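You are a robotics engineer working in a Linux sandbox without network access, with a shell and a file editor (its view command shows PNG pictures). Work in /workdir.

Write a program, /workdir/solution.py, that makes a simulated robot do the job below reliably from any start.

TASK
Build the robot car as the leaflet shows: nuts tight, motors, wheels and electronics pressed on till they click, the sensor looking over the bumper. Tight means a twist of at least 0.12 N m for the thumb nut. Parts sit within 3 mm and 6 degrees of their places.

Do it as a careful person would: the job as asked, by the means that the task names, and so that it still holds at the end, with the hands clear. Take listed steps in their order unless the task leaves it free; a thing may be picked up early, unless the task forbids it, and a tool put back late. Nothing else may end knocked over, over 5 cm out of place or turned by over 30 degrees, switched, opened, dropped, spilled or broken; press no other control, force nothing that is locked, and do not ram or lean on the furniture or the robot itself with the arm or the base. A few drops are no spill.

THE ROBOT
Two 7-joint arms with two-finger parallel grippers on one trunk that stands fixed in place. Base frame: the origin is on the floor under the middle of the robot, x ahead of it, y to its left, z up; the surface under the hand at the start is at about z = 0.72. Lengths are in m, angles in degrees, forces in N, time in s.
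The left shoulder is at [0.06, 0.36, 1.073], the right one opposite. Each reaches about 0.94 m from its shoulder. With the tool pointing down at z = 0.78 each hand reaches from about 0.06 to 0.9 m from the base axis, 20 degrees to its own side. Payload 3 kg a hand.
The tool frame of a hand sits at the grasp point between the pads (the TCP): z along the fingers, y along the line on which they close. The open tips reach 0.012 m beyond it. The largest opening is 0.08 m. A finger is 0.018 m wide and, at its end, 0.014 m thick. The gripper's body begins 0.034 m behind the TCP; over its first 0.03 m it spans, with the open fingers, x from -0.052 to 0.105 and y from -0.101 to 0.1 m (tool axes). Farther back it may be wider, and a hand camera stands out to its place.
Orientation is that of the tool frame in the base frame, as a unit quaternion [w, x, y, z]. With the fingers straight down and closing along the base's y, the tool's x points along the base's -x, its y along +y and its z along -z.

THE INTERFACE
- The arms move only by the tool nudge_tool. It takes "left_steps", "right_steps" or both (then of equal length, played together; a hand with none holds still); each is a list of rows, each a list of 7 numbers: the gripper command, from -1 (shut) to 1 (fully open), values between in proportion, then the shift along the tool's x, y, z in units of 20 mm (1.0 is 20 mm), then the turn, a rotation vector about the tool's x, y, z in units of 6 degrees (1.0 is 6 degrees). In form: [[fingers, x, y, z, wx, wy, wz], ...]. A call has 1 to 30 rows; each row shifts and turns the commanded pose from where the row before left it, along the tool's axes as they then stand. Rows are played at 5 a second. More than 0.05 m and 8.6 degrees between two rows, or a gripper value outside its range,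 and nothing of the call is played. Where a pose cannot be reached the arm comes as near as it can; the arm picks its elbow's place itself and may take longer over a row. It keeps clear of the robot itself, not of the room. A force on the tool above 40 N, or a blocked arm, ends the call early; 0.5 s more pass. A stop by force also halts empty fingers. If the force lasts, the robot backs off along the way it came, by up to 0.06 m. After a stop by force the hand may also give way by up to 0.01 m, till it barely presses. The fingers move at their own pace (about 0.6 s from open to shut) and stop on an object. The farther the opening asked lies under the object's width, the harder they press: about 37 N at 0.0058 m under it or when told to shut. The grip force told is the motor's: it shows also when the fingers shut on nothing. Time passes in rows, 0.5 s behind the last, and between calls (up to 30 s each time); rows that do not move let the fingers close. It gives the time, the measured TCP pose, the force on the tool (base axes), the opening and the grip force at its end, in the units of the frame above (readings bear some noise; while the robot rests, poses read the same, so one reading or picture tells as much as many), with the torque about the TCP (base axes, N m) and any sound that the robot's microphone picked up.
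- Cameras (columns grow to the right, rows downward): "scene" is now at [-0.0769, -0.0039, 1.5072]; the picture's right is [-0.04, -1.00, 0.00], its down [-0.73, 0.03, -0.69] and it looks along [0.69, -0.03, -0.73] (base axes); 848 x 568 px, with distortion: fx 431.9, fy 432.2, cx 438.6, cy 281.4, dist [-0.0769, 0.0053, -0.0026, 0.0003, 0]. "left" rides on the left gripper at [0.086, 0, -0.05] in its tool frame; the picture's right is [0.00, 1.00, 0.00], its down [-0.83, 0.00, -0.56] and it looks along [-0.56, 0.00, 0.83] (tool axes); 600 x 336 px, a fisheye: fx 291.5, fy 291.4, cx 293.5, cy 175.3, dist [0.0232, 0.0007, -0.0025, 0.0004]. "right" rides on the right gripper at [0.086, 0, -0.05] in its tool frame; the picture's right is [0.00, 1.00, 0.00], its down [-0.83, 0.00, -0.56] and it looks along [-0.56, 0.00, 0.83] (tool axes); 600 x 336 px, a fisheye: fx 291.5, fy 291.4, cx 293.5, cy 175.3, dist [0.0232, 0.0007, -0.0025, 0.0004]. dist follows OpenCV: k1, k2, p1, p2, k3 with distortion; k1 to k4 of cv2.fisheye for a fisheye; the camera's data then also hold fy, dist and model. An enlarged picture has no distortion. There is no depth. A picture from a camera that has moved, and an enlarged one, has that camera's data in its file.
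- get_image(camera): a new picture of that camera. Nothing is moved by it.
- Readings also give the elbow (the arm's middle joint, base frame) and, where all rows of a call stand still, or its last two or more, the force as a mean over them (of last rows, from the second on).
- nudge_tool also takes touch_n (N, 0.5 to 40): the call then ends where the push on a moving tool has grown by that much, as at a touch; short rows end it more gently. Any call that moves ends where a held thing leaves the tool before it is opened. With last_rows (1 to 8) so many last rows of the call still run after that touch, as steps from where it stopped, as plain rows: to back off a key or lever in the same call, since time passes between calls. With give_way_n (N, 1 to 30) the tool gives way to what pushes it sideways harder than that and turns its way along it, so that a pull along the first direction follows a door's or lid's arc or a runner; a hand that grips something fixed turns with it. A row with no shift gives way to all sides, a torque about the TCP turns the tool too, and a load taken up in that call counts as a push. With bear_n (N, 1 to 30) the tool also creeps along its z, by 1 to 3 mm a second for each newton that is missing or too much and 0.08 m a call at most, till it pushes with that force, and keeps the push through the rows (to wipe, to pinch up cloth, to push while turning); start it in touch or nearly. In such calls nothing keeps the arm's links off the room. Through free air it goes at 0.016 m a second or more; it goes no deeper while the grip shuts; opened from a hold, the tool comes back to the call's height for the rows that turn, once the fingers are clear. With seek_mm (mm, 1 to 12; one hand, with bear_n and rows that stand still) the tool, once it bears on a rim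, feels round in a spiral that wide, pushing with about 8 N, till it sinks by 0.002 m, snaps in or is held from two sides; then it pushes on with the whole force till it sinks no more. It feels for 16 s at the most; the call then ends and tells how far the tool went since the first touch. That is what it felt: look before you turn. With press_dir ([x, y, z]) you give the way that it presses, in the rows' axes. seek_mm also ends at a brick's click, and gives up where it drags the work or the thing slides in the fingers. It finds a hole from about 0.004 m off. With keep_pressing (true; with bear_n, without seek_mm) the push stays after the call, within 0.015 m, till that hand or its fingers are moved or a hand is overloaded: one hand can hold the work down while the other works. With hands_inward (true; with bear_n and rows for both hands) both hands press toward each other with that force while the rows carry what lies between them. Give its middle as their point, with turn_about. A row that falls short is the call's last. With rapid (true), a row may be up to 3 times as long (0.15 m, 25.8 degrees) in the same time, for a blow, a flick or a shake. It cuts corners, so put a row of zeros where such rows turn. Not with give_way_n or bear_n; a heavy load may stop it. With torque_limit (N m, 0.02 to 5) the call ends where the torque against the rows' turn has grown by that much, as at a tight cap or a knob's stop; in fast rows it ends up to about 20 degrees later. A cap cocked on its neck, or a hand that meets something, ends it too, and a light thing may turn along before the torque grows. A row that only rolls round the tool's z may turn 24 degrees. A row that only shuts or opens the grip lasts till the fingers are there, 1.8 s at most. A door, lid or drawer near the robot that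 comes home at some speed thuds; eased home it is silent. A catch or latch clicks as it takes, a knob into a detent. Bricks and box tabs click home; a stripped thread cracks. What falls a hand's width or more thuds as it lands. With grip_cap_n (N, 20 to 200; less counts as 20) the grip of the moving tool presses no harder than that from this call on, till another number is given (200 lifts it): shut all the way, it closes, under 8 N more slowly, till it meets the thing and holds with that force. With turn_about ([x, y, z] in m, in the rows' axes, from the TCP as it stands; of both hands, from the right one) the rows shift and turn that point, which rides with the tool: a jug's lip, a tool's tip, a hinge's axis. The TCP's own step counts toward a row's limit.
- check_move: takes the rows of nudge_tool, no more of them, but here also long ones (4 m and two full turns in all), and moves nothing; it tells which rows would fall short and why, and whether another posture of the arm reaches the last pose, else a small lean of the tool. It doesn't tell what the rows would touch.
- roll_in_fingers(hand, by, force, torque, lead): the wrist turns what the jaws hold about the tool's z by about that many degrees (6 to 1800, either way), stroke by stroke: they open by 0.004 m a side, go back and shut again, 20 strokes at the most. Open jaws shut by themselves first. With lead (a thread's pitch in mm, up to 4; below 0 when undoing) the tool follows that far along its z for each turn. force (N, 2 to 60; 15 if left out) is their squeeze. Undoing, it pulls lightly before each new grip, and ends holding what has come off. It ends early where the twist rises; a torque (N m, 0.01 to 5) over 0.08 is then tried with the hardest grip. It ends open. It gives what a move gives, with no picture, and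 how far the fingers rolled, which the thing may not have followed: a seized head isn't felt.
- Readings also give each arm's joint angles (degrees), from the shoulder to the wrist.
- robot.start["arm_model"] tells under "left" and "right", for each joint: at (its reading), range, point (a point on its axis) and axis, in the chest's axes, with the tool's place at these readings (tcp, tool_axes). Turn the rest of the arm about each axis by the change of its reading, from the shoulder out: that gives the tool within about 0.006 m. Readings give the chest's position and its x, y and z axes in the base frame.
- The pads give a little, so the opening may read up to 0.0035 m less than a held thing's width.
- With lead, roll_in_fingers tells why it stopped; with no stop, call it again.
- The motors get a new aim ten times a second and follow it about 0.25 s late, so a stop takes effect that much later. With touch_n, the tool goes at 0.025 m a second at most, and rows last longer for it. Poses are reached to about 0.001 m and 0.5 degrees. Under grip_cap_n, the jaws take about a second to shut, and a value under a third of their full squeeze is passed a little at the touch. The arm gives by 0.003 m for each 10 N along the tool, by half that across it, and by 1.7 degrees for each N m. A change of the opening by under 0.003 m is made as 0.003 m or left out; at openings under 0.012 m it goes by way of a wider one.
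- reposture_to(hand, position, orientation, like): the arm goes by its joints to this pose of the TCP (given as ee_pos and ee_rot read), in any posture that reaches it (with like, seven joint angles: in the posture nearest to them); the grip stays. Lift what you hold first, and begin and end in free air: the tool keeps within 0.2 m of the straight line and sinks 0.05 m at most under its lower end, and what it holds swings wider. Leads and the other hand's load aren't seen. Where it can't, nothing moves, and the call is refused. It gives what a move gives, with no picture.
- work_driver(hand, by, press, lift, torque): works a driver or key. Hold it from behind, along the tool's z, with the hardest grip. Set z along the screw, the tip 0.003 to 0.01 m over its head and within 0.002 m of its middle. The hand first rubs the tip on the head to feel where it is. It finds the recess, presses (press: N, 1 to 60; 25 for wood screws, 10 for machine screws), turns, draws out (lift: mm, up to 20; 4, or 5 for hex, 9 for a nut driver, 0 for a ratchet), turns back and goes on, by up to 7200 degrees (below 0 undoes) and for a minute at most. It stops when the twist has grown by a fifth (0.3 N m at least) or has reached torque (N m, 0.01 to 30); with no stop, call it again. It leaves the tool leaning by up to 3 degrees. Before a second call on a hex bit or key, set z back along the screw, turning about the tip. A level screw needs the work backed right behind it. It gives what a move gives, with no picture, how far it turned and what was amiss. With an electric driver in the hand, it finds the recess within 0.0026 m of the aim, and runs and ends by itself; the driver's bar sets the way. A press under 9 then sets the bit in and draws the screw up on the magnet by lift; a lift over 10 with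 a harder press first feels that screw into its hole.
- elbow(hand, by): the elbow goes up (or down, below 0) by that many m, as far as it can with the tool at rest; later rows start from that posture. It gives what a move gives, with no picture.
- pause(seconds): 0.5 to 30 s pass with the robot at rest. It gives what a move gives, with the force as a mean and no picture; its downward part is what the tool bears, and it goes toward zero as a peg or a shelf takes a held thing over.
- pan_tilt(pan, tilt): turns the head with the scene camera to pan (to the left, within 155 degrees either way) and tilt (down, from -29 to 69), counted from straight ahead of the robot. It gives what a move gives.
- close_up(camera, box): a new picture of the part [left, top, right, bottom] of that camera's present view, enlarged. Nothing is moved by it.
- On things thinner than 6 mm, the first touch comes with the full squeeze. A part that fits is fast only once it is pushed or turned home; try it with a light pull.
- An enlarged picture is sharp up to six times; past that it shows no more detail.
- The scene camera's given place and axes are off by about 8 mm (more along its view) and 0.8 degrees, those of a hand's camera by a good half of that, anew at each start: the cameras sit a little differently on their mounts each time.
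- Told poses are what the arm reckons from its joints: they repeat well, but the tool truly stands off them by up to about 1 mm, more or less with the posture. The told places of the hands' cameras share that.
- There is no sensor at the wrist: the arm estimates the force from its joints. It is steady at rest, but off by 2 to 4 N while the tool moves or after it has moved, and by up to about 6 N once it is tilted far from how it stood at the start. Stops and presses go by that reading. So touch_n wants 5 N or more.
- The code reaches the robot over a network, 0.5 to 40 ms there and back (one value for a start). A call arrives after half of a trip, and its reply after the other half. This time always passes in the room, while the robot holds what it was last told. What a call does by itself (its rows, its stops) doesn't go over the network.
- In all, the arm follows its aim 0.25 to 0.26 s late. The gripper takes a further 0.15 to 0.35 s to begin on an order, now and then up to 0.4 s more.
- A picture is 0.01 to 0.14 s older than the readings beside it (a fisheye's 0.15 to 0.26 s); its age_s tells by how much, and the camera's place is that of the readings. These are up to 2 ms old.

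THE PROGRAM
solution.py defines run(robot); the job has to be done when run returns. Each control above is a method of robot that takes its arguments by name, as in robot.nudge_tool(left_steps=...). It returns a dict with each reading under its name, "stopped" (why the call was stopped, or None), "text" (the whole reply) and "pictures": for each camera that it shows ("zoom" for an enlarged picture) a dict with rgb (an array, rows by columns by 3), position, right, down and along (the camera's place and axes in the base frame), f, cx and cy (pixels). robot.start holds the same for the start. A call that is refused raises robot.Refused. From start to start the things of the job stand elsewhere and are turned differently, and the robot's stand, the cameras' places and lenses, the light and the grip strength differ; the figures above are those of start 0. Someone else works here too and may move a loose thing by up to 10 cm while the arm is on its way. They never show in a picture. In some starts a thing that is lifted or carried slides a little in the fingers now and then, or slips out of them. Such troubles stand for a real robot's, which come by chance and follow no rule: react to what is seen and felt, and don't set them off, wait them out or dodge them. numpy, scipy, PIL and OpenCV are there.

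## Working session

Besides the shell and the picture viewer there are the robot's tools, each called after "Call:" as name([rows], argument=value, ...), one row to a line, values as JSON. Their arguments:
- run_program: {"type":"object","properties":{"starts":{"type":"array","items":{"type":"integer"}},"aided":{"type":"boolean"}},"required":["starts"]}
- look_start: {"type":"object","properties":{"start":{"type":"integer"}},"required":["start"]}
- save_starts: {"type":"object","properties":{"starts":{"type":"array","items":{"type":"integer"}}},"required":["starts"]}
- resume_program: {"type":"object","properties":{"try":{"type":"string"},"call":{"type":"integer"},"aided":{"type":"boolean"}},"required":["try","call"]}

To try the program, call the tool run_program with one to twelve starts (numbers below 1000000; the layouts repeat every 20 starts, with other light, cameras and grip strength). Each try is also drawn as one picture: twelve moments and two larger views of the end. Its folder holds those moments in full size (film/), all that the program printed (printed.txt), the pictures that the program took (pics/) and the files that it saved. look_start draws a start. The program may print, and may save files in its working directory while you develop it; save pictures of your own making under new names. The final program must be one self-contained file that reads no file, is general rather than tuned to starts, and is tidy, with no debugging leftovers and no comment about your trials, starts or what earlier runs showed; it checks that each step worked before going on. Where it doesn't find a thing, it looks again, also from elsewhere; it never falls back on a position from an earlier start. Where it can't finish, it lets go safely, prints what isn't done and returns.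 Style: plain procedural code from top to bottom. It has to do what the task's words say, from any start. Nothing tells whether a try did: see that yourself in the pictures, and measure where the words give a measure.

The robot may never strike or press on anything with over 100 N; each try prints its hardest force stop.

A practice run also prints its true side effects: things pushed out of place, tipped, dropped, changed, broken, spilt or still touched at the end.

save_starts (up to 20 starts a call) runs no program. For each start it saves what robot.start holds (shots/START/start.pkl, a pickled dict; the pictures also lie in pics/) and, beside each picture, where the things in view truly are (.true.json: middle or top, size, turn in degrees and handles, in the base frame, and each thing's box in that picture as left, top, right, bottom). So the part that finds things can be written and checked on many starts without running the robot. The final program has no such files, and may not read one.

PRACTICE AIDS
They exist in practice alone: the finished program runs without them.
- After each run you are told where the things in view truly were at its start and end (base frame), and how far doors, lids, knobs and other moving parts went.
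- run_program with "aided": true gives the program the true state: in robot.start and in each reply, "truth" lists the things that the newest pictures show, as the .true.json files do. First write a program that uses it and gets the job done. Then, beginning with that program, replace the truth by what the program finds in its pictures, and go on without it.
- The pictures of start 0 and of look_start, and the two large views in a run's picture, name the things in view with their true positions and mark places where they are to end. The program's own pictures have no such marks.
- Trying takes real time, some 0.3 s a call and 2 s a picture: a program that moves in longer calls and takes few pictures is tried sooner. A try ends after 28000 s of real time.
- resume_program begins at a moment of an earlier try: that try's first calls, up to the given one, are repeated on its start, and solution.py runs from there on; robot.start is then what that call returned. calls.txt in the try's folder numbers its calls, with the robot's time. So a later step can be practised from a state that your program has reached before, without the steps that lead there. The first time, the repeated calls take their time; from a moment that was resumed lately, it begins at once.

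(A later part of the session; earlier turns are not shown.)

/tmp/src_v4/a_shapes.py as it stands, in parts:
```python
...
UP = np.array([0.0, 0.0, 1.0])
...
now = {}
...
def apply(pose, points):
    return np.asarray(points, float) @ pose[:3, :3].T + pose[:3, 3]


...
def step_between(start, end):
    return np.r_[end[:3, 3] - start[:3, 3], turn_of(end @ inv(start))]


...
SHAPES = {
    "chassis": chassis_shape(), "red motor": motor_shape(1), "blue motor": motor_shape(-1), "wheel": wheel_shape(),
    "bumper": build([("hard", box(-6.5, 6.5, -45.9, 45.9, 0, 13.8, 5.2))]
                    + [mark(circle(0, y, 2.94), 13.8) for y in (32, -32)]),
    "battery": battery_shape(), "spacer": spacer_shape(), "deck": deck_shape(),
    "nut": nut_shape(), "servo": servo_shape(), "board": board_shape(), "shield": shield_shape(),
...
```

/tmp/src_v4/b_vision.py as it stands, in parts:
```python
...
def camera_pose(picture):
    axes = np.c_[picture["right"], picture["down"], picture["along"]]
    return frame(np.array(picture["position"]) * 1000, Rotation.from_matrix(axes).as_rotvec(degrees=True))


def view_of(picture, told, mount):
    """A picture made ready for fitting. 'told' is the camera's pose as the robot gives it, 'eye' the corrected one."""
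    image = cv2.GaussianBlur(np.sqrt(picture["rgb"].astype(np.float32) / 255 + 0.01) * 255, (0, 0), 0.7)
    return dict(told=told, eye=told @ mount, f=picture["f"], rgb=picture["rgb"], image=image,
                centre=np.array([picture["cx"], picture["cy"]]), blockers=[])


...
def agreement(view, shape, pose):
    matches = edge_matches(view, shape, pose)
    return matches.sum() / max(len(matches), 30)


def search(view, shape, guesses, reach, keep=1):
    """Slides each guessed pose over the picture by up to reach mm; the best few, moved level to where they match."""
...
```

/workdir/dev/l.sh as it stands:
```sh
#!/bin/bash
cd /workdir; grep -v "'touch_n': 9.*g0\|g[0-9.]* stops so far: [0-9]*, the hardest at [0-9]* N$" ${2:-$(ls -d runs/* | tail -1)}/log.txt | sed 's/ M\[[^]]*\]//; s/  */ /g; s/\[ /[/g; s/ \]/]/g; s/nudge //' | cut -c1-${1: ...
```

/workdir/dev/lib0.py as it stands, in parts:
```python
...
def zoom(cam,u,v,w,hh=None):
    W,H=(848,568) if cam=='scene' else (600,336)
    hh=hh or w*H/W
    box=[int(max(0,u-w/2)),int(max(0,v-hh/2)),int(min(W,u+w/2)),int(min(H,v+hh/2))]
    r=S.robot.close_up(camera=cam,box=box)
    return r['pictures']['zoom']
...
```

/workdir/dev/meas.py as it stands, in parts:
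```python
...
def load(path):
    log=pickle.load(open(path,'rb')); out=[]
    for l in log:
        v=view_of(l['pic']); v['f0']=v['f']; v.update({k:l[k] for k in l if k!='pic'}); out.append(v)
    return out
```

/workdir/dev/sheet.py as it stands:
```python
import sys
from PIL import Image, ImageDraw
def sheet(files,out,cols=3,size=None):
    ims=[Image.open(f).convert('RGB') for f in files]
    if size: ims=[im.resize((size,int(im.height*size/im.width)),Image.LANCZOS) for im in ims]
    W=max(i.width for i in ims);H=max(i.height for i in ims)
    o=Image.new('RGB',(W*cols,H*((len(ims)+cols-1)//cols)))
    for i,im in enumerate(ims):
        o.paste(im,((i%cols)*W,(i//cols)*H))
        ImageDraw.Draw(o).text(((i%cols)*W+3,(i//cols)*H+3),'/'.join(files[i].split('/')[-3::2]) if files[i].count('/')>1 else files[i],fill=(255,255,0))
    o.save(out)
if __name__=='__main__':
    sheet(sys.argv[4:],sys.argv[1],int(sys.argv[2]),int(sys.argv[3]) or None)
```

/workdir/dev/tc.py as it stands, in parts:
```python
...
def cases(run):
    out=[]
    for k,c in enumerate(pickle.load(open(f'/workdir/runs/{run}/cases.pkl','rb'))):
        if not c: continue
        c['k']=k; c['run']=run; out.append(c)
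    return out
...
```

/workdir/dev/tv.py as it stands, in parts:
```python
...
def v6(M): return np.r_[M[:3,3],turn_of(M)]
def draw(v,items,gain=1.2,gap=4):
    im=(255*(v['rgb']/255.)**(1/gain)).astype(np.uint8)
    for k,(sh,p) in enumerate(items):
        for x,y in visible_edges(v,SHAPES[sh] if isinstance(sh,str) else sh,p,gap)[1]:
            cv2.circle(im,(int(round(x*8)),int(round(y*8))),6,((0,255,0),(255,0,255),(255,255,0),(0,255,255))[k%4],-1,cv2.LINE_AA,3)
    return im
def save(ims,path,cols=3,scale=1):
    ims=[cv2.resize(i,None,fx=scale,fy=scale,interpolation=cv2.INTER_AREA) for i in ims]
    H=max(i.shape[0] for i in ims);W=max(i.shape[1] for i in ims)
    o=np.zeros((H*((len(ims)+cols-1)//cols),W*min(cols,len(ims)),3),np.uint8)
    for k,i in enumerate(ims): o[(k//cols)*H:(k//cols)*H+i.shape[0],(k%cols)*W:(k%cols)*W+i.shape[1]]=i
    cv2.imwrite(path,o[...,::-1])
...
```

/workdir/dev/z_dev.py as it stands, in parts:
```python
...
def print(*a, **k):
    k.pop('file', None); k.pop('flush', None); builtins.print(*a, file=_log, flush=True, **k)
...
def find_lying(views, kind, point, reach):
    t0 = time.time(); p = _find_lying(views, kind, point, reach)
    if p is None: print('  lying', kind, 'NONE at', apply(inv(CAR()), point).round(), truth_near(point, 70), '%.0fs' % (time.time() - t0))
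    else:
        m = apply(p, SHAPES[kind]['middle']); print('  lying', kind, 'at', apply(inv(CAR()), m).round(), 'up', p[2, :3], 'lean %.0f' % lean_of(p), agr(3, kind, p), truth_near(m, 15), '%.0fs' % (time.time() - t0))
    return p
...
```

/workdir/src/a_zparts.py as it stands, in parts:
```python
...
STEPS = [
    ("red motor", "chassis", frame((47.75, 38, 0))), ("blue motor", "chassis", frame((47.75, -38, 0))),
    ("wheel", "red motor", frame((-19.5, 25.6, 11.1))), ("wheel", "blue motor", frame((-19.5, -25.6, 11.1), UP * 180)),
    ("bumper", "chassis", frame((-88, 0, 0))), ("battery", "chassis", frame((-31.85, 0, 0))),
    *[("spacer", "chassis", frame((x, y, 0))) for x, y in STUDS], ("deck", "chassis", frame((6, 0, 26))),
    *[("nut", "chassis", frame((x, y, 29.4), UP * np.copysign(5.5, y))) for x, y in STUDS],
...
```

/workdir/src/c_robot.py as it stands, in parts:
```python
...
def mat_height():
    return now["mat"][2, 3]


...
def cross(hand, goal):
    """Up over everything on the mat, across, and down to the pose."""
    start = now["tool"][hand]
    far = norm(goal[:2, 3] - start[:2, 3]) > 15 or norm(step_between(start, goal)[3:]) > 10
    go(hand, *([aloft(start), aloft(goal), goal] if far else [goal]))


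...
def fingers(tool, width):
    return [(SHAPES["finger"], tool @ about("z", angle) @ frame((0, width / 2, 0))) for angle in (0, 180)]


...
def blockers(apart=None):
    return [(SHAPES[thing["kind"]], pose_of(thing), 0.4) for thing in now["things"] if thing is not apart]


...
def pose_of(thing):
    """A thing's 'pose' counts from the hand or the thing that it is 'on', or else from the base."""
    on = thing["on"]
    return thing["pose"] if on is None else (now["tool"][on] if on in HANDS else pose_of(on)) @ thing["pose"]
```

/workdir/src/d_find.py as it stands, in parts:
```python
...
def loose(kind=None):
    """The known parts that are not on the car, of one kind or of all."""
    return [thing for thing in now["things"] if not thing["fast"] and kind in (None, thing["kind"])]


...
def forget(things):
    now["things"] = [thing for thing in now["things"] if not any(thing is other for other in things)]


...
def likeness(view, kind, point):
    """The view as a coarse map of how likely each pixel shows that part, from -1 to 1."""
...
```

Call:
run_program(starts=[78,73], aided=true)

```text
start 78: the program ran to its end; ended at 2118 s after 753 calls; force stops 0; side effects: none; picture: runs/038_start78/film.png
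truly, at the start (base frame, m): battery pack middle [0.572, 0.245, 0.749], turned -90.0 degrees; bumper bar middle [0.427, 0.215, 0.747], turned -90.0 degrees; upper deck middle [0.495, -0.278, 0.749], turned -90.0 degrees; deck spacer middle [0.572, 0.165, 0.753], turned -90.0 degrees; deck spacer middle [0.542, 0.12, 0.753], turned -90.0 degrees; deck spacer middle [0.512, 0.165, 0.753], turned -90.0 degrees; deck spacer middle [0.482, 0.12, 0.753], turned -90.0 degrees; red banded motor middle [0.662, 0.175, 0.751], turned -90.0 degrees; car wheel middle [0.661, 0.258, 0.773], turned -180.0 degrees; blue banded motor middle [0.662, -0.195, 0.751], turned -90.0 degrees; car wheel middle [0.661, -0.278, 0.773], turned 0.0 degrees; thumb nut middle [0.435, 0.068, 0.745], turned -90.0 degrees; thumb nut middle [0.435, 0.016, 0.745], turned -90.0 degrees; thumb nut middle [0.435, -0.036, 0.745], turned -90.0 degrees; thumb nut middle [0.435, -0.088, 0.745], turned -90.0 degrees; control board middle [0.552, -0.18, 0.752], turned -90.0 degrees
truly, at the end (base frame, m): battery pack middle [0.549, -0.01, 0.777], turned -91.0 degrees; bumper bar middle [0.494, -0.009, 0.775], turned -91.0 degrees; upper deck middle [0.588, -0.01, 0.803], turned -90.0 degrees; deck spacer middle [0.659, -0.03, 0.781], turned -120.0 degrees; deck spacer middle [0.659, 0.009, 0.781], turned -89.0 degrees; deck spacer middle [0.515, -0.029, 0.781], turned -30.0 degrees; deck spacer middle [0.516, 0.009, 0.781], turned -30.0 degrees; red banded motor middle [0.629, 0.028, 0.779], turned -90.0 degrees; car wheel middle [0.61, 0.054, 0.779], turned 179.0 degrees; blue banded motor middle [0.629, -0.048, 0.779], turned -90.0 degrees; car wheel middle [0.61, -0.075, 0.779], turned 6.0 degrees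; thumb nut middle [0.435, 0.068, 0.745], turned -90.0 degrees; thumb nut middle [0.491, 0.007, 0.787], turned -25.0 degrees; thumb nut middle [0.516, 0.009, 0.803], turned -169.0 degrees; thumb nut middle [0.435, -0.088, 0.745], turned -90.0 degrees; control board middle [0.585, -0.129, 0.745], turned -90.0 degrees
DEFEAT 16 the board could not be mounted
DEFEAT 18 the sensor could not be mounted

start 73: the program ran to its end; ended at 2137 s after 667 calls; force stops 0; side effects: none; picture: runs/038_start73/film.png
truly, at the start (base frame, m): battery pack middle [0.672, 0.245, 0.749], turned -90.0 degrees; bumper bar middle [0.527, 0.215, 0.747], turned -90.0 degrees; upper deck middle [0.595, -0.278, 0.749], turned -90.0 degrees; deck spacer middle [0.672, 0.165, 0.753], turned -90.0 degrees; deck spacer middle [0.642, 0.12, 0.753], turned -90.0 degrees; deck spacer middle [0.612, 0.165, 0.753], turned -90.0 degrees; deck spacer middle [0.582, 0.12, 0.753], turned -90.0 degrees; red banded motor middle [0.762, 0.175, 0.751], turned -90.0 degrees; car wheel middle [0.761, 0.258, 0.773], turned 180.0 degrees; blue banded motor middle [0.762, -0.195, 0.751], turned -90.0 degrees; car wheel middle [0.761, -0.278, 0.773], turned 0.0 degrees; thumb nut middle [0.535, 0.068, 0.745], turned -90.0 degrees; thumb nut middle [0.535, 0.016, 0.745], turned -90.0 degrees; thumb nut middle [0.535, -0.036, 0.745], turned -90.0 degrees; thumb nut middle [0.535, -0.088, 0.745], turned -90.0 degrees; control board middle [0.652, -0.18, 0.752], turned -90.0 degrees
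truly, at the end (base frame, m): battery pack middle [0.65, -0.011, 0.777], turned -89.0 degrees; bumper bar middle [0.575, 0.015, 0.747], turned -89.0 degrees; upper deck middle [0.688, -0.009, 0.803], turned -90.0 degrees; deck spacer middle [0.76, -0.029, 0.781], turned -135.0 degrees; deck spacer middle [0.76, 0.01, 0.781], turned -104.0 degrees; deck spacer middle [0.616, -0.03, 0.781], turned -44.0 degrees; deck spacer middle [0.616, 0.008, 0.781], turned -29.0 degrees; red banded motor middle [0.729, 0.029, 0.779], turned -89.0 degrees; car wheel middle [0.709, 0.055, 0.779], turned -180.0 degrees; blue banded motor middle [0.73, -0.048, 0.779], turned -90.0 degrees; car wheel middle [0.71, -0.074, 0.779], turned 180.0 degrees; thumb nut middle [0.535, 0.068, 0.745], turned -90.0 degrees; thumb nut middle [0.535, 0.016, 0.745], turned -90.0 degrees; thumb nut middle [0.535, -0.036, 0.745], turned -90.0 degrees; thumb nut middle [0.535, -0.088, 0.745], turned -90.0 degrees; control board middle [0.714, -0.009, 0.812], turned -90.0 degrees
DEFEAT 4 the bumper could not be mounted
DEFEAT 15 the servo was not found
DEFEAT 17 the shield was not found
```

```bash
cd /workdir; for s in 78 73; do echo ---- $s; dev/l.sh 170 runs/038_start$s | grep -v "^ measure [a-z ]* \[\|^ held.*[0-9] $\|^ took\|^ parts\|touch_n\|heard: snap" | cut -c1-135 | awk 'NR>5' | uniq | head -75; done
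```

```text
---- 78
== state 0 at call 41 t=93.6
== state 1 at call 66 t=156.8
== state 2 at call 93 t=208.8
== state 3 at call 120 t=261.4
== state 4 at call 147 t=313.1
== state 5 at call 171 t=359.2
== state 6 at call 195 t=402.7
== state 7 at call 221 t=449.7
== state 8 at call 244 t=493.7
== state 9 at call 270 t=541.4
== state 10 at call 296 t=589.1
 FORCED SLIP
deck: the deck slipped out of the fingers
 lying deck at [-25. -159. -3.] up [0. 0.08 1.] lean 5 [0.66, 0.69, 0.67] [('upper deck', [-0.0, -1.0, -1.0], 5)] 26s
 relay deck right lean 5>0 tool 5>0 w 56 to [-44. -265. -28.]
== state 13 at call 358 t=753.7
 FORCED SLIP
nut: the nut slipped out of the fingers
 lying nut NONE at [-65. 18. -8.] [('battery pack', [33.0, -19.0, 16.0], 0), ('bumper bar', [-22.0, -17.0, 14.0], 0), ('deck spacer', [
 lying nut NONE at [-186. -246. -8.] [] 13s
 lying nut NONE at [-185. -292. -8.] [] 9s
 lying nut NONE at [30. 18. -8.] [('battery pack', [-62.0, -19.0, 16.0], 0), ('upper deck', [-23.0, -18.0, 42.0], 0), ('deck spacer', [
 lying nut NONE at [2. 85. -8.] [('red banded motor', [46.0, -48.0, 18.0], 0), ('car wheel', [27.0, -22.0, 18.0], 90)] 14s
 lying nut NONE at [-65. 113. -8.] [] 10s
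 lying nut NONE at [-132. 85. -8.] [('thumb nut', [-14.0, -8.0, -16.0], 0)] 8s
 lying nut NONE at [-160. 18. -8.] [('thumb nut', [14.0, 60.0, -16.0], 0), ('thumb nut', [14.0, -44.0, -16.0], 0)] 9s
 lying nut NONE at [-133. -49. -8.] [('bumper bar', [45.0, 50.0, 14.0], 0), ('thumb nut', [-14.0, 23.0, -16.0], 0), ('thumb nut', [-14.
 lying nut NONE at [-65. -77. -8.] [('deck spacer', [-1.0, 58.0, 20.0], 0)] 18s
 lying nut NONE at [2. -49. -8.] [('battery pack', [-34.0, 48.0, 16.0], 0), ('upper deck', [5.0, 49.0, 42.0], 0), ('blue banded motor',
 #502 {'torque_limit': 0.22} [-65.71 19.93 44.7] F[-0.5 2.3 1.4] w16.9 g33.8 stopped in row 3: the torque grew by the amount asked; the
 #506 {'torque_limit': 0.22} [-66.11 19.43 44.3] F[1.2 1.7 -0.2] w16.9 g34.2 stopped in row 3: the torque grew by the amount asked; the
== state 15 at call 512 t=1291.2
 FORCED SLIP
servo: the servo slipped out of the fingers
 lying servo at [13. 130. -12.] up [0. 0. 1.] lean 0 [0.48, 0.47, 0.42] [] 16s
== state 16 at call 569 t=1418.4
 FORCED SLIP
board: the board slipped out of the fingers
 lying board at [3. -119. -23.] up [0. 0. 1.] lean 0 [0.69, 0.72, 0.6] [('control board', [0.0, -1.0, -0.0], 0)] 18s
board: no hand can bring the board to its place
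 lying board at [3. -119. -23.] up [0. 0. 1.] lean 0 [0.71, 0.73, 0.61] [('control board', [1.0, -1.0, -0.0], 0)] 20s
board: no hand can bring the board to its place
 lying board at [3. -119. -23.] up [0. 0. 1.] lean 0 [0.7, 0.72, 0.6] [('control board', [0.0, -1.0, -0.0], 0)] 20s
board: no hand can bring the board to its place
 lying board at [3. -119. -23.] up [0. 0. 1.] lean 0 [0.7, 0.73, 0.59] [('control board', [0.0, -1.0, -0.0], 0)] 18s
board: no hand can bring the board to its place
 lying board at [3. -119. -23.] up [0. 0. 1.] lean 0 [0.71, 0.72, 0.61] [('control board', [0.0, -1.0, -0.0], 0)] 15s
board: no hand can bring the board to its place
 lying board at [3. -119. -23.] up [0. 0. 1.] lean 0 [0.7, 0.71, 0.6] [('control board', [0.0, -1.0, -0.0], 0)] 18s
board: no hand can bring the board to its place
 lying board at [3. -119. -23.] up [0. 0. 1.] lean 0 [0.71, 0.73, 0.62] [('control board', [0.0, -1.0, -0.0], 0)] 15s
board: no hand can bring the board to its place
DEFEAT 16 the board could not be mounted
== state 18 at call 662 t=1764.3
 FORCED SLIP
sensor: the sensor slipped out of the fingers
 lying sensor at [-64. 99. -13.] up [0. 0. 1.] lean 0 [0.67, 0.69, 0.65] [] 15s
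sensor: no hand can bring the sensor to its place
 lying sensor at [-64. 99. -13.] up [0. 0. 1.] lean 0 [0.66, 0.69, 0.65] [] 16s
sensor: no hand can bring the sensor to its place
 lying sensor at [-64. 99. -13.] up [0. 0. 1.] lean 0 [0.68, 0.68, 0.67] [] 14s
sensor: no hand can bring the sensor to its place
 lying sensor at [-64. 99. -13.] up [0. 0. 1.] lean 0 [0.7, 0.7, 0.67] [] 15s
sensor: no hand can bring the sensor to its place
 lying sensor at [-64. 99. -13.] up [0. 0. 1.] lean 0 [0.66, 0.69, 0.67] [] 14s
sensor: no hand can bring the sensor to its place
 lying sensor at [-64. 99. -13.] up [0. 0. 1.] lean 0 [0.67, 0.7, 0.66] [] 15s
sensor: no hand can bring the sensor to its place
 lying sensor at [-64. 99. -13.] up [0. 0. 1.] lean 0 [0.68, 0.69, 0.66] [] 23s
sensor: no hand can bring the sensor to its place
DEFEAT 18 the sensor could not be mounted
== state 19 at call 753 t=2117.8
---- 73
== state 0 at call 41 t=93.8
 FORCED SLIP
red motor: the red motor slipped out of the fingers
 lying red motor at [50. 69. -17.] up [0. 0. 1.] lean 0 [0.68, 0.64, 0.65] [('red banded motor', [-0.0, -6.0, -0.0], 0)] 23s
 way out [3.7 1.53 0.]
== state 1 at call 89 t=231.5
== state 2 at call 119 t=286.5
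 FORCED SLIP
wheel: the wheel slipped out of the fingers
 lying wheel at [34. 94. 5.] up [0. 0. 1.] lean 0 [0.78, 0.7, 0.69] [('car wheel', [-0.0, 0.0, -0.0], 90)] 14s
== state 3 at call 174 t=414.5
 FORCED SLIP
wheel: the wheel slipped out of the fingers
 lying wheel at [45. -157. 5.] up [0. 0. 1.] lean 0 [0.78, 0.78, 0.8] [('car wheel', [0.0, 0.0, -0.0], 90)] 9s
== state 4 at call 229 t=529.7
 FORCED SLIP
bumper: the bumper slipped out of the fingers
 lying bumper at [-105. 24. -21.] up [0. 0. 1.] lean 0 [0.76, 0.72, 0.61] [('bumper bar', [-1.0, 0.0, -0.0], 0)] 13s
bumper: no hand can bring the bumper to its place
 lying bumper at [-105. 24. -21.] up [0. 0. 1.] lean 0 [0.77, 0.74, 0.69] [('bumper bar', [-1.0, 0.0, -0.0], 0)] 17s
bumper: no hand can bring the bumper to its place
 lying bumper at [-105. 24. -21.] up [0. 0. 1.] lean 0 [0.76, 0.72, 0.58] [('bumper bar', [-1.0, 0.0, -0.0], 0)] 15s
bumper: no hand can bring the bumper to its place
 lying bumper at [-105. 24. -21.] up [0. 0. 1.] lean 0 [0.73, 0.73, 0.52] [('bumper bar', [-1.0, 1.0, -0.0], 0)] 15s
bumper: no hand can bring the bumper to its place
 lying bumper at [-105. 24. -21.] up [0. 0. 1.] lean 0 [0.74, 0.73, 0.55] [('bumper bar', [-1.0, 1.0, -0.0], 0)] 9s
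bumper: no hand can bring the bumper to its place
 lying bumper at [-105. 24. -21.] up [0. 0. 1.] lean 0 [0.74, 0.73, 0.53] [('bumper bar', [-1.0, 1.0, -0.0], 0)] 10s
bumper: no hand can bring the bumper to its place
 lying bumper at [-105. 24. -21.] up [0. 0. 1.] lean 0 [0.74, 0.73, 0.63] [('bumper bar', [-1.0, 0.0, -0.0], 0)] 10s
bumper: no hand can bring the bumper to its place
DEFEAT 4 the bumper could not be mounted
== state 5 at call 322 t=849.7
== state 6 at call 347 t=894.5
== state 7 at call 371 t=938.3
== state 8 at call 401 t=988.5
== state 9 at call 425 t=1031.7
== state 10 at call 448 t=1073.4
== state 15 at call 476 t=1125.7
 FORCED SLIP
servo: the servo slipped out of the fingers
 lying servo NONE at [-19. 34. -8.] [('battery pack', [-12.0, -35.0, 17.0], 0), ('upper deck', [26.0, -33.0, 43.0], 0), ('deck spacer',
 lying servo NONE at [-57. 63. -8.] [('bumper bar', [-49.0, -39.0, -13.0], 0), ('deck spacer', [-8.0, -46.0, 21.0], 0)] 45s
 lying servo NONE at [76. 34. -8.] [('deck spacer', [3.0, -53.0, 21.0], 0), ('deck spacer', [3.0, -14.0, 21.0], 0), ('red banded motor'
 lying servo NONE at [48. 101. -8.] [('red banded motor', [-0.0, -63.0, 19.0], 0), ('car wheel', [-20.0, -36.0, 19.0], 90)] 39s
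 lying servo NONE at [-19. 129. -8.] [] 48s
 lying servo NONE at [-86. 101. -8.] [('thumb nut', [-60.0, -23.0, -15.0], 0)] 46s
 lying servo NONE at [-114. 34. -8.] [('bumper bar', [8.0, -9.0, -13.0], 0), ('deck spacer', [49.0, -16.0, 21.0], 0), ('thumb nut', [-3
 lying servo NONE at [-86. -33. -8.] [('battery pack', [55.0, 32.0, 17.0], 0), ('bumper bar', [-20.0, 58.0, -13.0], 0), ('deck spacer',
 lying servo NONE at [-19. -61. -8.] [('battery pack', [-12.0, 60.0, 17.0], 0), ('deck spacer', [-46.0, 41.0, 21.0], 0), ('car wheel', 
 lying servo NONE at [48. -33. -8.] [('upper deck', [-41.0, 34.0, 43.0], 0), ('deck spacer', [31.0, 14.0, 21.0], 0), ('deck spacer', [3
DEFEAT 15 the servo was not found
== state 16 at call 558 t=1624.3
== state 17 at call 587 t=1676.9
 FORCED SLIP
shield: the shield slipped out of the fingers
 lying shield NONE at [33. 1. -8.] [('battery pack', [-64.0, -2.0, 17.0], 0), ('upper deck', [-26.0, 0.0, 43.0], 0), ('deck spacer', [4
 lying shield NONE at [-57. 60. -8.] [('battery pack', [25.0, -61.0, 17.0], 0), ('bumper bar', [-50.0, -35.0, -13.0], 0), ('deck spacer
 lying shield NONE at [128. 1. -8.] [('deck spacer', [-49.0, -20.0, 21.0], 0), ('deck spacer', [-49.0, 19.0, 21.0], 0)] 42s
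 lying shield NONE at [100. 68. -8.] [('deck spacer', [-22.0, -48.0, 21.0], 0), ('red banded motor', [-53.0, -29.0, 19.0], 0)] 38s
 lying shield NONE at [33. 96. -8.] [('red banded motor', [15.0, -57.0, 19.0], 0), ('car wheel', [-5.0, -31.0, 19.0], 90)] 37s
 lying shield NONE at [-62. 1. -8.] [('battery pack', [31.0, -2.0, 17.0], 0), ('bumper bar', [-44.0, 24.0, -13.0], 0), ('deck spacer', 
 lying shield NONE at [-34. -66. -8.] [('battery pack', [3.0, 65.0, 17.0], 0), ('deck spacer', [-31.0, 46.0, 21.0], 0), ('car wheel', [
 lying shield NONE at [34. -94. -8.] [('blue banded motor', [16.0, 56.0, 19.0], 0), ('car wheel', [-4.0, 30.0, 19.0], 90)] 64s
 lying shield NONE at [101. -66. -8.] [('deck spacer', [-22.0, 47.0, 21.0], 0), ('blue banded motor', [-52.0, 28.0, 19.0], 0)] 50s
DEFEAT 17 the shield was not found
== state 19 at call 667 t=2137.1
```

```bash
cd /workdir; grep -l "slipped out" runs/0[12]*/log.txt | xargs grep -L FORCED; A=runs/038_start78/ov; B=runs/038_start73/ov; n=$(ls $A/*_13.jpg | grep "_s_" | tail -1); f1=$(ls $A/*_13.jpg | awk -v n=$n '$0>n' | head -2); n=$(ls $B/*_15.jpg | grep "_s_" | tail -1); f2=$(ls $B/*_15.jpg | awk -v n=$n '$0>n' | head -3); n=$(ls $B/*_17.jpg | grep "_s_" | tail -1); f3=$(ls $B/*_17.jpg | awk -v n=$n '$0>n' | head -3); python dev/sheet.py /tmp/s.png 4 400 $f1 $f2 $f3
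```

```text
runs/027_start67/log.txt
```

View /tmp/s.png

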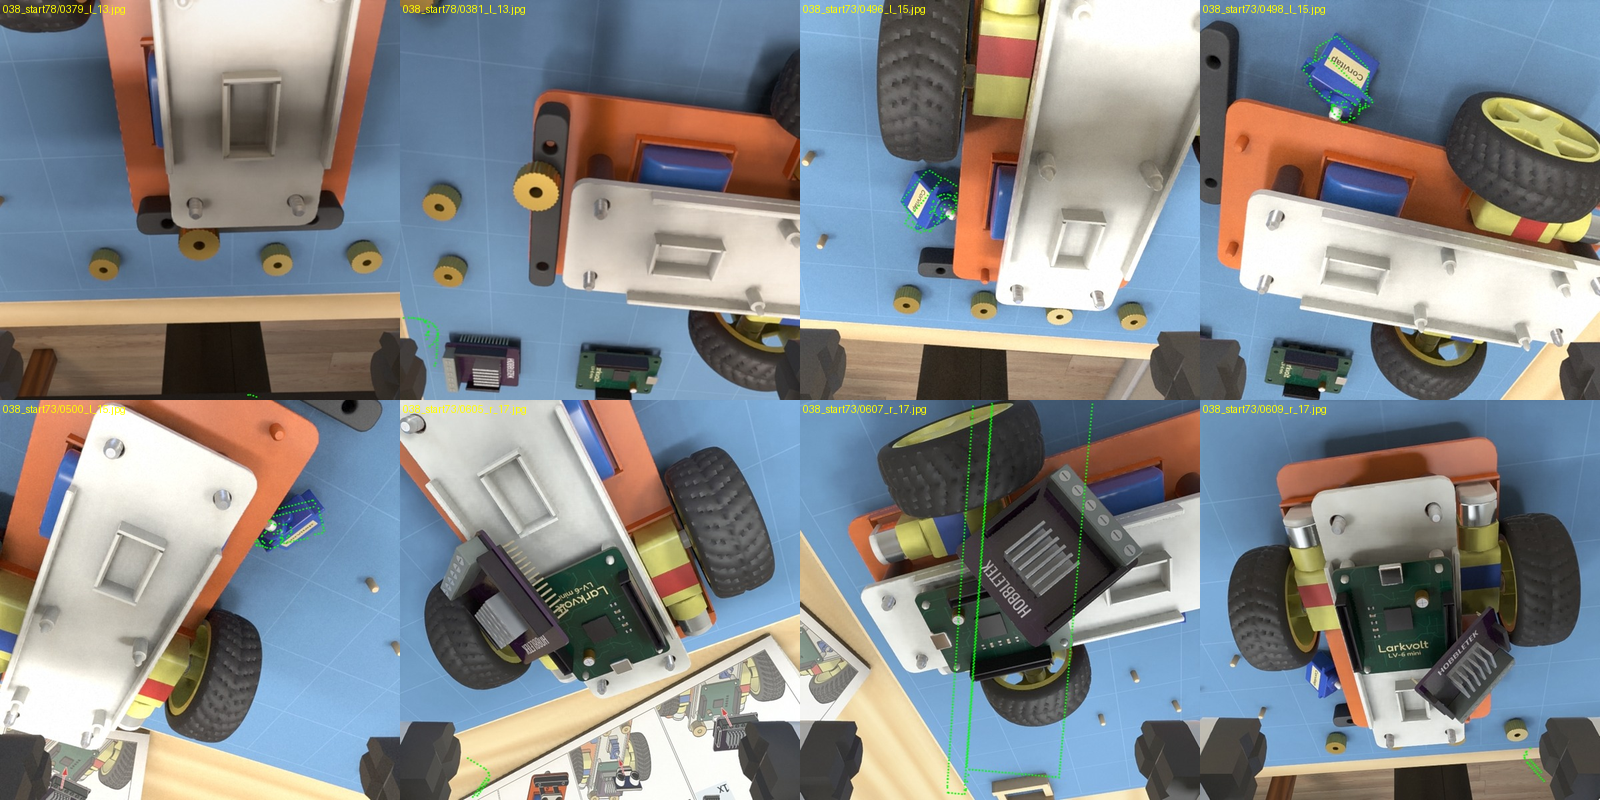

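```bash
cd /workdir; grep -B6 -A3 "slipped out" runs/027_start67/log.txt | cut -c1-170 | sed 's/  */ /g'; ls runs/038_start73/pics | sed -n '1,4p'; ls runs/038_start73/pics | wc -l; cat runs/038_start73/pics/$(ls runs/038_start73/pics | grep "zoom.json" | sed -n 20p); grep -c "close_up\|get_image" runs/038_start73/calls.txt; sed -n 1,30p dev/lights.py
```

```text
 measure chassis [-0.25 -0.12 -0.65 -0.1 -0.06 -0.09] [0.69, 0.64]
 measure spacer [-0.55 0.61 -0.07 0.32 0.26 0. ] [0.73, 0.78]
 #291 nudge {'touch_n': 9} [-69.68 175.48 -3.79] F[ 0.1 -0.5 -0.8] M[-0.03, 0.17, -0.06] w22.7 g0.1 
 held spacer [-0.37 0.22 -0.19 0.06 0.05 -0.01] [0.51] w11.5 loose [-0.1 0.07 0.05] 0.48 vs 0.51
 took spacer left grip [ 0. 24. -0. -0. -60.] stretch 484
 #296 nudge {} [ -0.25 45.55 86.37 0.11 0.02 -10.13] F[ 0. 0.8 -0.1] M[-0.24, 0.14, -0.07] w0.0 g24.9 heard: thud | stopped in row 6: the held thing left the to
the spacer slipped out of the fingers; looking again
 parts deck [ -85 -268 0]; board [ -29 -170 0]; shield [-128 -170 0]; servo [-81 285 1]; sensor [-86 231 90]; spacer [-68 76 0]; nut [-145 26 0]; nut
 measure chassis [ 0.53 0.16 -0.55 -0.1 0.09 0.08] [0.71, 0.62]
 measure spacer [-0.33 0.58 0.52 0.31 -0.09 -0. ] [0.68, 0.68]
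000_left.json
000_left.png
000_right.json
000_right.png
526
{"position": [0.7297, 0.1112, 0.8878], "right": [1.0, -0.0029, -0.0003], "down": [-0.0025, -0.8728, 0.4881], "along": [-0.0017, -0.4881, -0.8728], "f": 568.6, "cx": 335.9, "cy": 112.6, "age_s": 0.228}260
"""Builds /tmp/lights.pkl: head pictures under many lights with a calibrated eye and the true chassis pose."""
exec(open('/workdir/dev/tv.py').read())
import json
def car_from(T):
    b=next(t for t in T if t['name']=='battery pack'); assert abs(b['yaw']+90)<1; c=np.array(b['centre'])*1000; return frame((c[0]+9,c[1]-255,768))
def calib(v,car):
    m,seen=sight_chassis(v,car,40); return m,fit_mount([(v,seen)],car,[.01]*6,(10,10,20,1,1,1))[1]
def mk(l,mount=np.eye(4)): return view_of(dict(rgb=l['rgb'],f=l['f'],cx=l['centre'][0],cy=l['centre'][1]),l['told'],mount)
out={}
if __name__=='__main__':
  for d in sorted(glob.glob('/workdir/shots/*'),key=lambda s:int(s.split('/')[-1])):
    S=pickle.load(open(d+'/start.pkl','rb')); p=S['pictures']['scene']; car=car_from(json.load(open(d+'/pics/000_scene.true.json'))['things'])
    K=np.array([[p['f'],0,p['cx']],[0,p['fy'],p['cy']],[0,0,1]]); told=camera_pose(p); z=2.5
    c=apply(inv(told),apply(car,(-30,0,-28))); f=p['f']*z; centre=np.array([550,280])-f*c[:2]/c[2]
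    mx,my=cv2.initUndistortRectifyMap(K,np.array(p['dist']),None,np.array([[f,0,centre[0]],[0,f,centre[1]],[0,0,1]]),(1100,560),cv2.CV_32F)
    l=dict(rgb=cv2.remap(p['rgb'],mx,my,cv2.INTER_CUBIC),f=f,centre=centre,told=told)
    m,mount=calib(mk(l),car); out['w'+d.split('/')[-1]]=dict(car=car,mount=mount,views=[l],match=m)
  for f in sorted(glob.glob('/workdir/runs/031*/light.pkl')):
    L=pickle.load(open(f,'rb')); m,mount=calib(mk(L['views'][0]),L['car']); out['z'+f.split('start')[1].split('/')[0]]=dict(car=L['car'],mount=mount,views=L['views'][2:],matview=L['views'][1],match=m)
  for f in sorted(glob.glob('/workdir/runs/0*/ov/views_cal*')):
    V=[v for v in pickle.load(open(f,'rb')) if v['camera']=='scene']; n=f.split('start')[1].split('/')[0]
    if len(V)<3: continue
    car=out['w%d'%(int(n)%20)]['car']; m,mount=calib(mk(V[0]),car); out['z'+n]=dict(car=car,mount=mount,views=[{k:v[k] for k in ('rgb','f','centre','told')} for v in V[-2:]],match=m)
  for n in (72,76):
    P=[]
    for k in sorted(glob.glob(f'/workdir/runs/030_start{n}/pics/*zoom*.json')):
        j=json.load(open(k))
        if j['position'][2]>1.4: P.append(dict(rgb=cv2.imread(k[:-4]+'png')[...,::-1].copy(),f=j['f'],centre=np.array([j['cx'],j['cy']]),told=camera_pose(j)))
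    car=out['w%d'%(n%20)]['car']; m,mount=calib(mk(P[0]),car); out[f'z{n}']=dict(car=car,mount=mount,views=P[2:4],matview=P[1],match=m)
  pickle.dump(out,open('/tmp/lights.pkl','wb'))
```

```bash
cd /workdir; cat > dev/cases.py <<'E'
"""Collects the look_round picture triplets of forced-slip runs into /tmp/cases.pkl."""
exec(open('/workdir/dev/tv.py').read())
import json,re
out=[]
for run in sorted(glob.glob('/workdir/runs/0[3-9]*')):
    if not os.path.exists(run+'/log.txt') or 'lying' not in open(run+'/log.txt').read() or not os.path.isdir(run+'/pics'): continue
    ov=sorted(os.path.basename(f)[:-4].split('_') for f in glob.glob(run+'/ov/*.jpg')); J=sorted(glob.glob(run+'/pics/*zoom.json'),key=lambda f:int(os.path.basename(f).split('_')[0]))
    if len(ov)!=len(J): print(run,len(ov),len(J)); J=J[-len(ov):]
    lines=[l.strip() for l in open(run+'/log.txt') if l.startswith('  lying')]; P=[json.load(open(j)) for j in J]; i=0; k=0; seen=set()
    while i+2<len(P):
        hd=[np.degrees(np.arctan2(p['right'][1],p['right'][0])) for p in P[i:i+3]]; d=(np.diff(hd)+180)%360-180
        st=run+f'/state_{ov[i][2]}.pkl'
        if len({o[1] for o in ov[i:i+3]})==1 and ov[i][1]!='s' and os.path.exists(st):
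            S=pickle.load(open(st,'rb'))['now']; hand={'l':'left','r':'right'}[ov[i][1]]
            ax=np.array([p['position'] for p in P[i:i+3]])*1000; dd=norm(np.diff(ax,axis=0),axis=1)
            if np.ptp(ax[:,2])<3 and (dd>125).all() and (dd<175).all() and k<len(lines):
                a,b,c=ax[:,:2]; centre=np.linalg.solve(2*np.array([b-a,c-a]),[b@b-a@a,c@c-a@a])
                key=(ov[i][2],tuple((centre/25).round()))
                if key not in seen: seen.add(key); out.append(dict(name=f"{run[-11:-8]}.{run[-2:]}.{ov[i][0]}",step=int(ov[i][2]),state=st,hand=hand,files=J[i:i+3],centre=centre,line=lines[k]))
                k+=1; i+=3; continue
        i+=1
    print(run,len(lines),k)
pickle.dump(out,open('/tmp/cases.pkl','wb')); print(len(out))
E
python dev/cases.py; cat dev/tv.py | head -20
```

```text
/workdir/runs/030_start72 16 16
/workdir/runs/030_start76 8 7
/workdir/runs/035_start76 144 145
/workdir/runs/035_start76 11 11
/workdir/runs/037_start73 8 8
/workdir/runs/037_start77 6 6
/workdir/runs/038_start73 29 26
/workdir/runs/038_start78 27 25
66
import os; os.environ['OMP_NUM_THREADS']='1'; os.environ['OPENBLAS_NUM_THREADS']='1'
import glob,pickle,time,sys,re
for f in sorted(glob.glob('/workdir/src/[a-y]_*.py')): exec(compile(open(f).read(),f,'exec'))
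np.set_printoptions(precision=2,suppress=True,linewidth=200)
def CAR(): return now['mat'] @ frame((24.5, 0, 28))
def v6(M): return np.r_[M[:3,3],turn_of(M)]
def draw(v,items,gain=1.2,gap=4):
    im=(255*(v['rgb']/255.)**(1/gain)).astype(np.uint8)
    for k,(sh,p) in enumerate(items):
        for x,y in visible_edges(v,SHAPES[sh] if isinstance(sh,str) else sh,p,gap)[1]:
            cv2.circle(im,(int(round(x*8)),int(round(y*8))),6,((0,255,0),(255,0,255),(255,255,0),(0,255,255))[k%4],-1,cv2.LINE_AA,3)
    return im
def save(ims,path,cols=3,scale=1):
    ims=[cv2.resize(i,None,fx=scale,fy=scale,interpolation=cv2.INTER_AREA) for i in ims]
    H=max(i.shape[0] for i in ims);W=max(i.shape[1] for i in ims)
    o=np.zeros((H*((len(ims)+cols-1)//cols),W*min(cols,len(ims)),3),np.uint8)
    for k,i in enumerate(ims): o[(k//cols)*H:(k//cols)*H+i.shape[0],(k%cols)*W:(k%cols)*W+i.shape[1]]=i
    cv2.imwrite(path,o[...,::-1])
KIT=[('wheel',(611,208,773),0),('wheel',(611,-328,773),180),('red motor',(612,125,740),0),('blue motor',(612,-245,740),0),('battery',(522,195,740),0),('servo',(448.4,225,740),0),('sensor',(444.7,172,740),90),('bumper',(377,165,740),0),
 ('spacer',(522,115,740),0),('spacer',(492,70,740),0),('spacer',(462,115,740),0),('spacer',(432,70,740),0),('nut',(385,18,740),0),('nut',(385,-34,740),0),('nut',(385,-86,740),0),('nut',(385,-138,740),0),('deck',(445,-328,740),0),('board',(502,-230,747.4),0),('shield',(402,-230,740),0)]
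```

```bash
cd /workdir; cat > dev/tf.py <<'E'
"""Offline find_lying on the collected cases. usage: tf.py REGEX [draw]"""
exec(open('/workdir/dev/tv.py').read())
import json
def load(c):
    now.update(pickle.load(open(c['state'],'rb'))['now']); kind,hk,seat=STEPS[c['step']]; host=next(t for t in now['things'] if t['kind']==hk)
    if loose(kind): forget([min(loose(kind),key=lambda t:norm((pose_of(t)-pose_of(host)@seat)[:3,3]))])
    V=[]
    for f in c['files']:
        j=json.load(open(f)); j['rgb']=cv2.imread(f[:-4]+'png')[...,::-1].copy(); v=view_of(j,camera_pose(j),now['mount'][c['hand']])
        # the zoom camera is turned against the lens; the tool is upright with the camera 86 mm out
        out=np.r_[v['told'][:2,3]-c['centre'],0]; out/=norm(out); tool=np.eye(4); tool[:3,:3]=np.c_[out,np.cross(-UP,out),-UP]; tool[:3,3]=v['told'][:3,3]-tool[:3,:3]@now['lens'][c['hand']][:3,3]
        v['blockers']=blockers()+[(*g,0.8) for g in fingers(tool,80)]; V.append(v)
    return kind,V,np.r_[c['centre'],mat_height()+20]
CASES=pickle.load(open('/tmp/cases.pkl','rb'))
if __name__=='__main__':
  ims=[]
  for c in CASES:
    if not re.search(sys.argv[1],c['name']): continue
    kind,V,point=load(c); t0=time.time(); p=find_lying(V,kind,point,50+SHAPES[kind]['radius']/2); car=now['things'][0]['pose']
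    print(c['name'],kind,'near',apply(inv(car),point)[:2].round(),'NONE' if p is None else f"at {apply(inv(car)@p,SHAPES[kind]['middle']).round()} up {p[2,:3].round(1)} {[round(float(agreement(v,SHAPES[kind],p)),2) for v in V]}",f'{time.time()-t0:.0f}s',flush=True)
    if len(sys.argv)>2:
        for v in V: ims.append(cv2.resize(draw(v,[] if p is None else [(kind,p)]),(250,250),interpolation=cv2.INTER_AREA))
        for v in V: ims.append(np.dstack([cv2.resize(((likeness(v,kind,point)['image']+1)*127).astype(np.uint8),(250,250))]*3))
  if ims: save(ims,'/tmp/s.png',6)
E
(python dev/tf.py '^03[057]' > /tmp/f1.txt &  python dev/tf.py '^038' > /tmp/f2.txt; wait); cat /tmp/f1.txt /tmp/f2.txt > /tmp/f_before.txt; grep -v NONE /tmp/f_before.txt | sed 's/  */ /g; s/\. / /g; s/\.\]/]/g' | cut -c1-125; grep NONE /tmp/f_before.txt | awk '{printf "%s:%s ", $1,$2}'
```

```text
Still running in the background as job /tmp/bash_jobs.1000/d35ea104bc9e (pid 9232).
```

```bash
cat /tmp/bash_jobs.1000/d35ea104bc9e/stdout /tmp/bash_jobs.1000/d35ea104bc9e/stderr; cd /workdir; python dev/tf.py '038.78.0379|038.73.0496|038.73.0605' 1
```

```text
030.72.0102 blue motor near [ 50 -46] at [ 43 -38 21] up [-0.2 -1 0.2] [0.6, 0.63, 0.58] 30s
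030.72.0120 blue motor near [ 63 -142] at [ 63 -143 -12] up [-0 -1 0] [0.56, 0.64, 0.67] 23s
030.72.0141 blue motor near [ 70 -169] at [ 69 -168 -17] up [0 0 1] [0.61, 0.68, 0.46] 24s
030.72.0193 wheel near [21 84] at [28 84 6] up [0 0.6 0.8] [0.76, 0.83, 0.65] 18s
030.72.0263 wheel near [-3 79] at [28 85 3] up [0 0.6 0.8] [0.4, 0.29, 0.44] 17s
030.72.0314 wheel near [ 29 178] at [30 88 9] up [-0 -0.5 0.9] [0.3, 0.61, 0.58] 9s
030.76.0081 red motor near [55 72] at [ 60 95 -17] up [0 0 1] [0.77, 0.78, 0.75] 18s
030.76.0193 wheel near [ 27 -73] at [ 27 -72 5] up [0 0 1] [0.81, 0.49, 0.66] 12s
030.76.0246 bumper near [-117 102] at [-116 102 -21] up [-1 -0 0] [0.86, 0.85, 0.78] 12s
035.76.0256 bumper near [-116 103] at [-116 102 -21] up [-1 0 0] [0.86, 0.85, 0.78] 12s
035.76.0280 bumper near [-137 158] at [-154 161 -21] up [0 0 1] [0.58, 0.52, 0.54] 12s
035.76.0329 battery near [ 25 128] at [ 25 128 -18] up [0 0 1] [0.7, 0.71, 0.79] 14s
035.76.0405 spacer near [ 65 102] at [ 65 102 -15] up [0 0 1] [0.79, 0.82, 0.82] 6s
035.76.0475 spacer near [-65 20] at [-68 28 13] up [0 0 1] [0.48, 0.84, 0.64] 16s
035.76.0560 deck near [ -16 -165] at [ -33 -159 -2] up [-0 0.1 1 ] [0.59, 0.66, 0.7] 31s
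037.73.0156 wheel near [31 96] at [29 97 5] up [0 0 1] [0.56, 0.62, 0.51] 13s
037.73.0208 wheel near [ 69 171] at [ 65 178 -14] up [ 0 -1 0] [0.75, 0.78, 0.41] 18s
037.73.0226 wheel near [ 74 122] at [ 73 123 5] up [0 0 1] [0.72, 0.53, 0.39] 10s
037.77.0333 nut near [ 94 163] at [ 94 162 -23] up [0 0 1] [0.4, 0.34, 0.21] 6s
037.77.0578 nut near [-111 17] at [-112 18 -23] up [ 0 -0 -1] [0.52, 0.71, 0.31] 22s
038.73.0060 red motor near [50 63] at [ 50 70 -17] up [0 0 1] [0.6, 0.71, 0.43] 26s
038.73.0141 wheel near [33 95] at [32 96 5] up [0 0 1] [0.8, 0.61, 0.73] 16s
038.73.0198 wheel near [ 46 -158] at [ 45 -157 5] up [0 0 1] [0.81, 0.7, 0.84] 12s
038.73.0250 bumper near [-106 25] at [-107 25 -21] up [0 0 1] [0.7, 0.72, 0.67] 14s
038.73.0520 servo near [-19 131] at [-54 65 -13] up [ 0 -0.7 0.7] [0.35, 0.31, 0.35] 69s
038.78.0590 board near [ -2 -118] at [ 5 -119 -23] up [0 0 1] [0.59, 0.66, 0.57] 16s
038.78.0681 sensor near [-64 98] at [-64 99 -13] up [0 0 1] [0.49, 0.44, 0.64] 15s
030.72.0232:wheel 030.72.0244:wheel 030.72.0250:wheel 030.72.0257:wheel 030.72.0282:wheel 030.72.0295:wheel 030.72.0301:wheel 030.72.0308:wheel 030.76.0057:red 037.73.0062:red 037.73.0200:wheel 038.73.0498:servo 038.73.0508:servo 038.73.0514:servo 038.73.0526:servo 038.73.0532:servo 038.73.0546:servo 038.73.0552:servo 038.73.0605:shield 038.73.0613:shield 038.73.0621:shield 038.73.0629:shield 038.73.0635:shield 038.73.0643:shield 038.73.0649:shield 038.73.0655:shield 038.73.0661:shield 038.78.0379:nut 038.78.0387:nut 038.78.0393:nut 038.78.0400:nut 038.78.0406:nut 038.78.0412:nut 038.78.0418:nut 038.78.0425:nut 038.78.0433:nut 038.78.0439:nut 038.78.0445:nut 038.78.0532:servo 038.73.0605 shield near [33.  2.] NONE 50s
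038.78.0379 nut near [-65.  17.] NONE 14s
```

View /tmp/s.png

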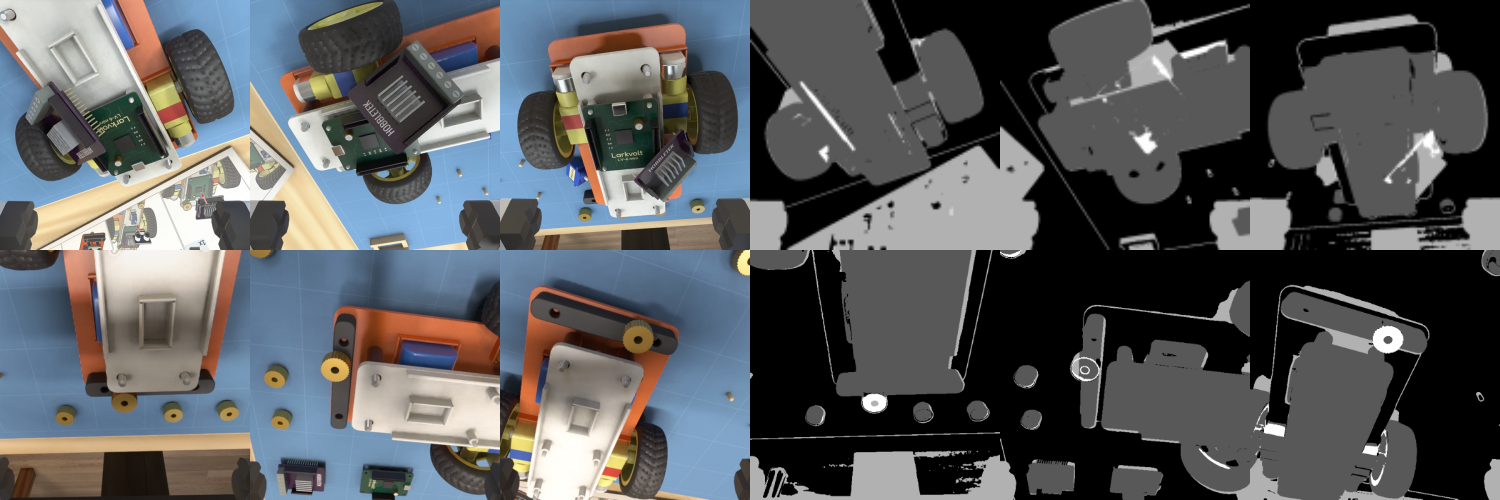

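```bash
cd /workdir; cat > /tmp/t.py <<'E'
exec(open('/workdir/dev/tv.py').read())
import json
run='/workdir/runs/027_start70'; V=pickle.load(open(glob.glob(run+'/ov/views_cal*')[0],'rb')); J=sorted(glob.glob(run+'/pics/*zoom.json'),key=lambda f:int(os.path.basename(f).split('_')[0]))
for v,f in list(zip(V,J))[:7]:
    j=json.load(open(f)); print(v['tag'],os.path.basename(f),step_between(v['told'],camera_pose(j)),v['f'],j['f'],v['centre'],j['cx'],j['cy'])
C=pickle.load(open('/tmp/cases.pkl','rb')); c=next(c for c in C if c['name']=='038.78.0379'); print(c['files'],c['hand'])
for f in c['files']: print(open(f).read())
S=pickle.load(open(c['state'],'rb'))['now']; print({k:v6(m) for k,m in S['mount'].items()})
E
python /tmp/t.py; ls runs/038_start78/ov | grep -A3 0377
```

```text
0004_s 005_zoom.json [0. 0. 0. 0. 0. 0.] 2325.3 2325.3 [368.6 315.3] 368.6 315.3
0006_l 008_zoom.json [ 0.   0.3  0.1  0.   0.  -0. ] 445.0 445.0 [354.6 312.1] 354.6 312.1
0008_l 010_zoom.json [-0.4   0.18  0.27  0.    0.    0.  ] 598.2 598.2 [657.2 296.2] 657.2 296.2
0010_l 013_zoom.json [ 0.24  1.34  0.26 -0.    0.    0.  ] 618.0 618.0 [383.6 267.8] 383.6 267.8
0012_l 015_zoom.json [ 1.08  1.48 -0.1   0.    0.   -0.  ] 520.8 520.8 [162.4 433.7] 162.4 433.7
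0014_l 018_zoom.json [ 0.65 -0.23  0.03 -0.    0.    0.  ] 641.6 641.6 [361.6 336.1] 361.6 336.1
0016_l 020_zoom.json [-0.1   0.11  0.1   0.    0.    0.  ] 615.5 615.5 [ 72.6 294.9] 72.6 294.9
['/workdir/runs/038_start78/pics/426_zoom.json', '/workdir/runs/038_start78/pics/428_zoom.json', '/workdir/runs/038_start78/pics/430_zoom.json'] left
{"position": [0.6123, 0.0036, 0.9293], "right": [-0.0416, -0.9991, -0.0049], "down": [-0.8285, 0.0317, 0.5592], "along": [-0.5585, 0.0273, -0.8291], "f": 588.0, "cx": 288.0, "cy": 287.4, "age_s": 0.234}
{"position": [0.5038, 0.1029, 0.9299], "right": [0.9922, 0.1248, -0.0023], "down": [0.1042, -0.818, 0.5657], "along": [0.0686, -0.5615, -0.8247], "f": 590.6, "cx": 293.2, "cy": 297.9, "age_s": 0.238}
{"position": [0.4243, -0.0211, 0.9289], "right": [-0.3033, 0.9529, 0.0021], "down": [0.788, 0.2496, 0.5628], "along": [0.5358, 0.1723, -0.8266], "f": 581.1, "cx": 297.1, "cy": 292.9, "age_s": 0.251}
{'left': array([ 0.12,  2.54, 13.69,  0.01, -0.24,  0.13]), 'right': array([-1.3 , -3.28,  2.65, -0.14,  0.21, -0.35]), 'scene': array([-1.68,  0.76, 10.11, -0.18,  0.39,  0.32])}
0377_s_13.jpg
0379_l_13.jpg
0381_l_13.jpg
0383_l_13.jpg
```

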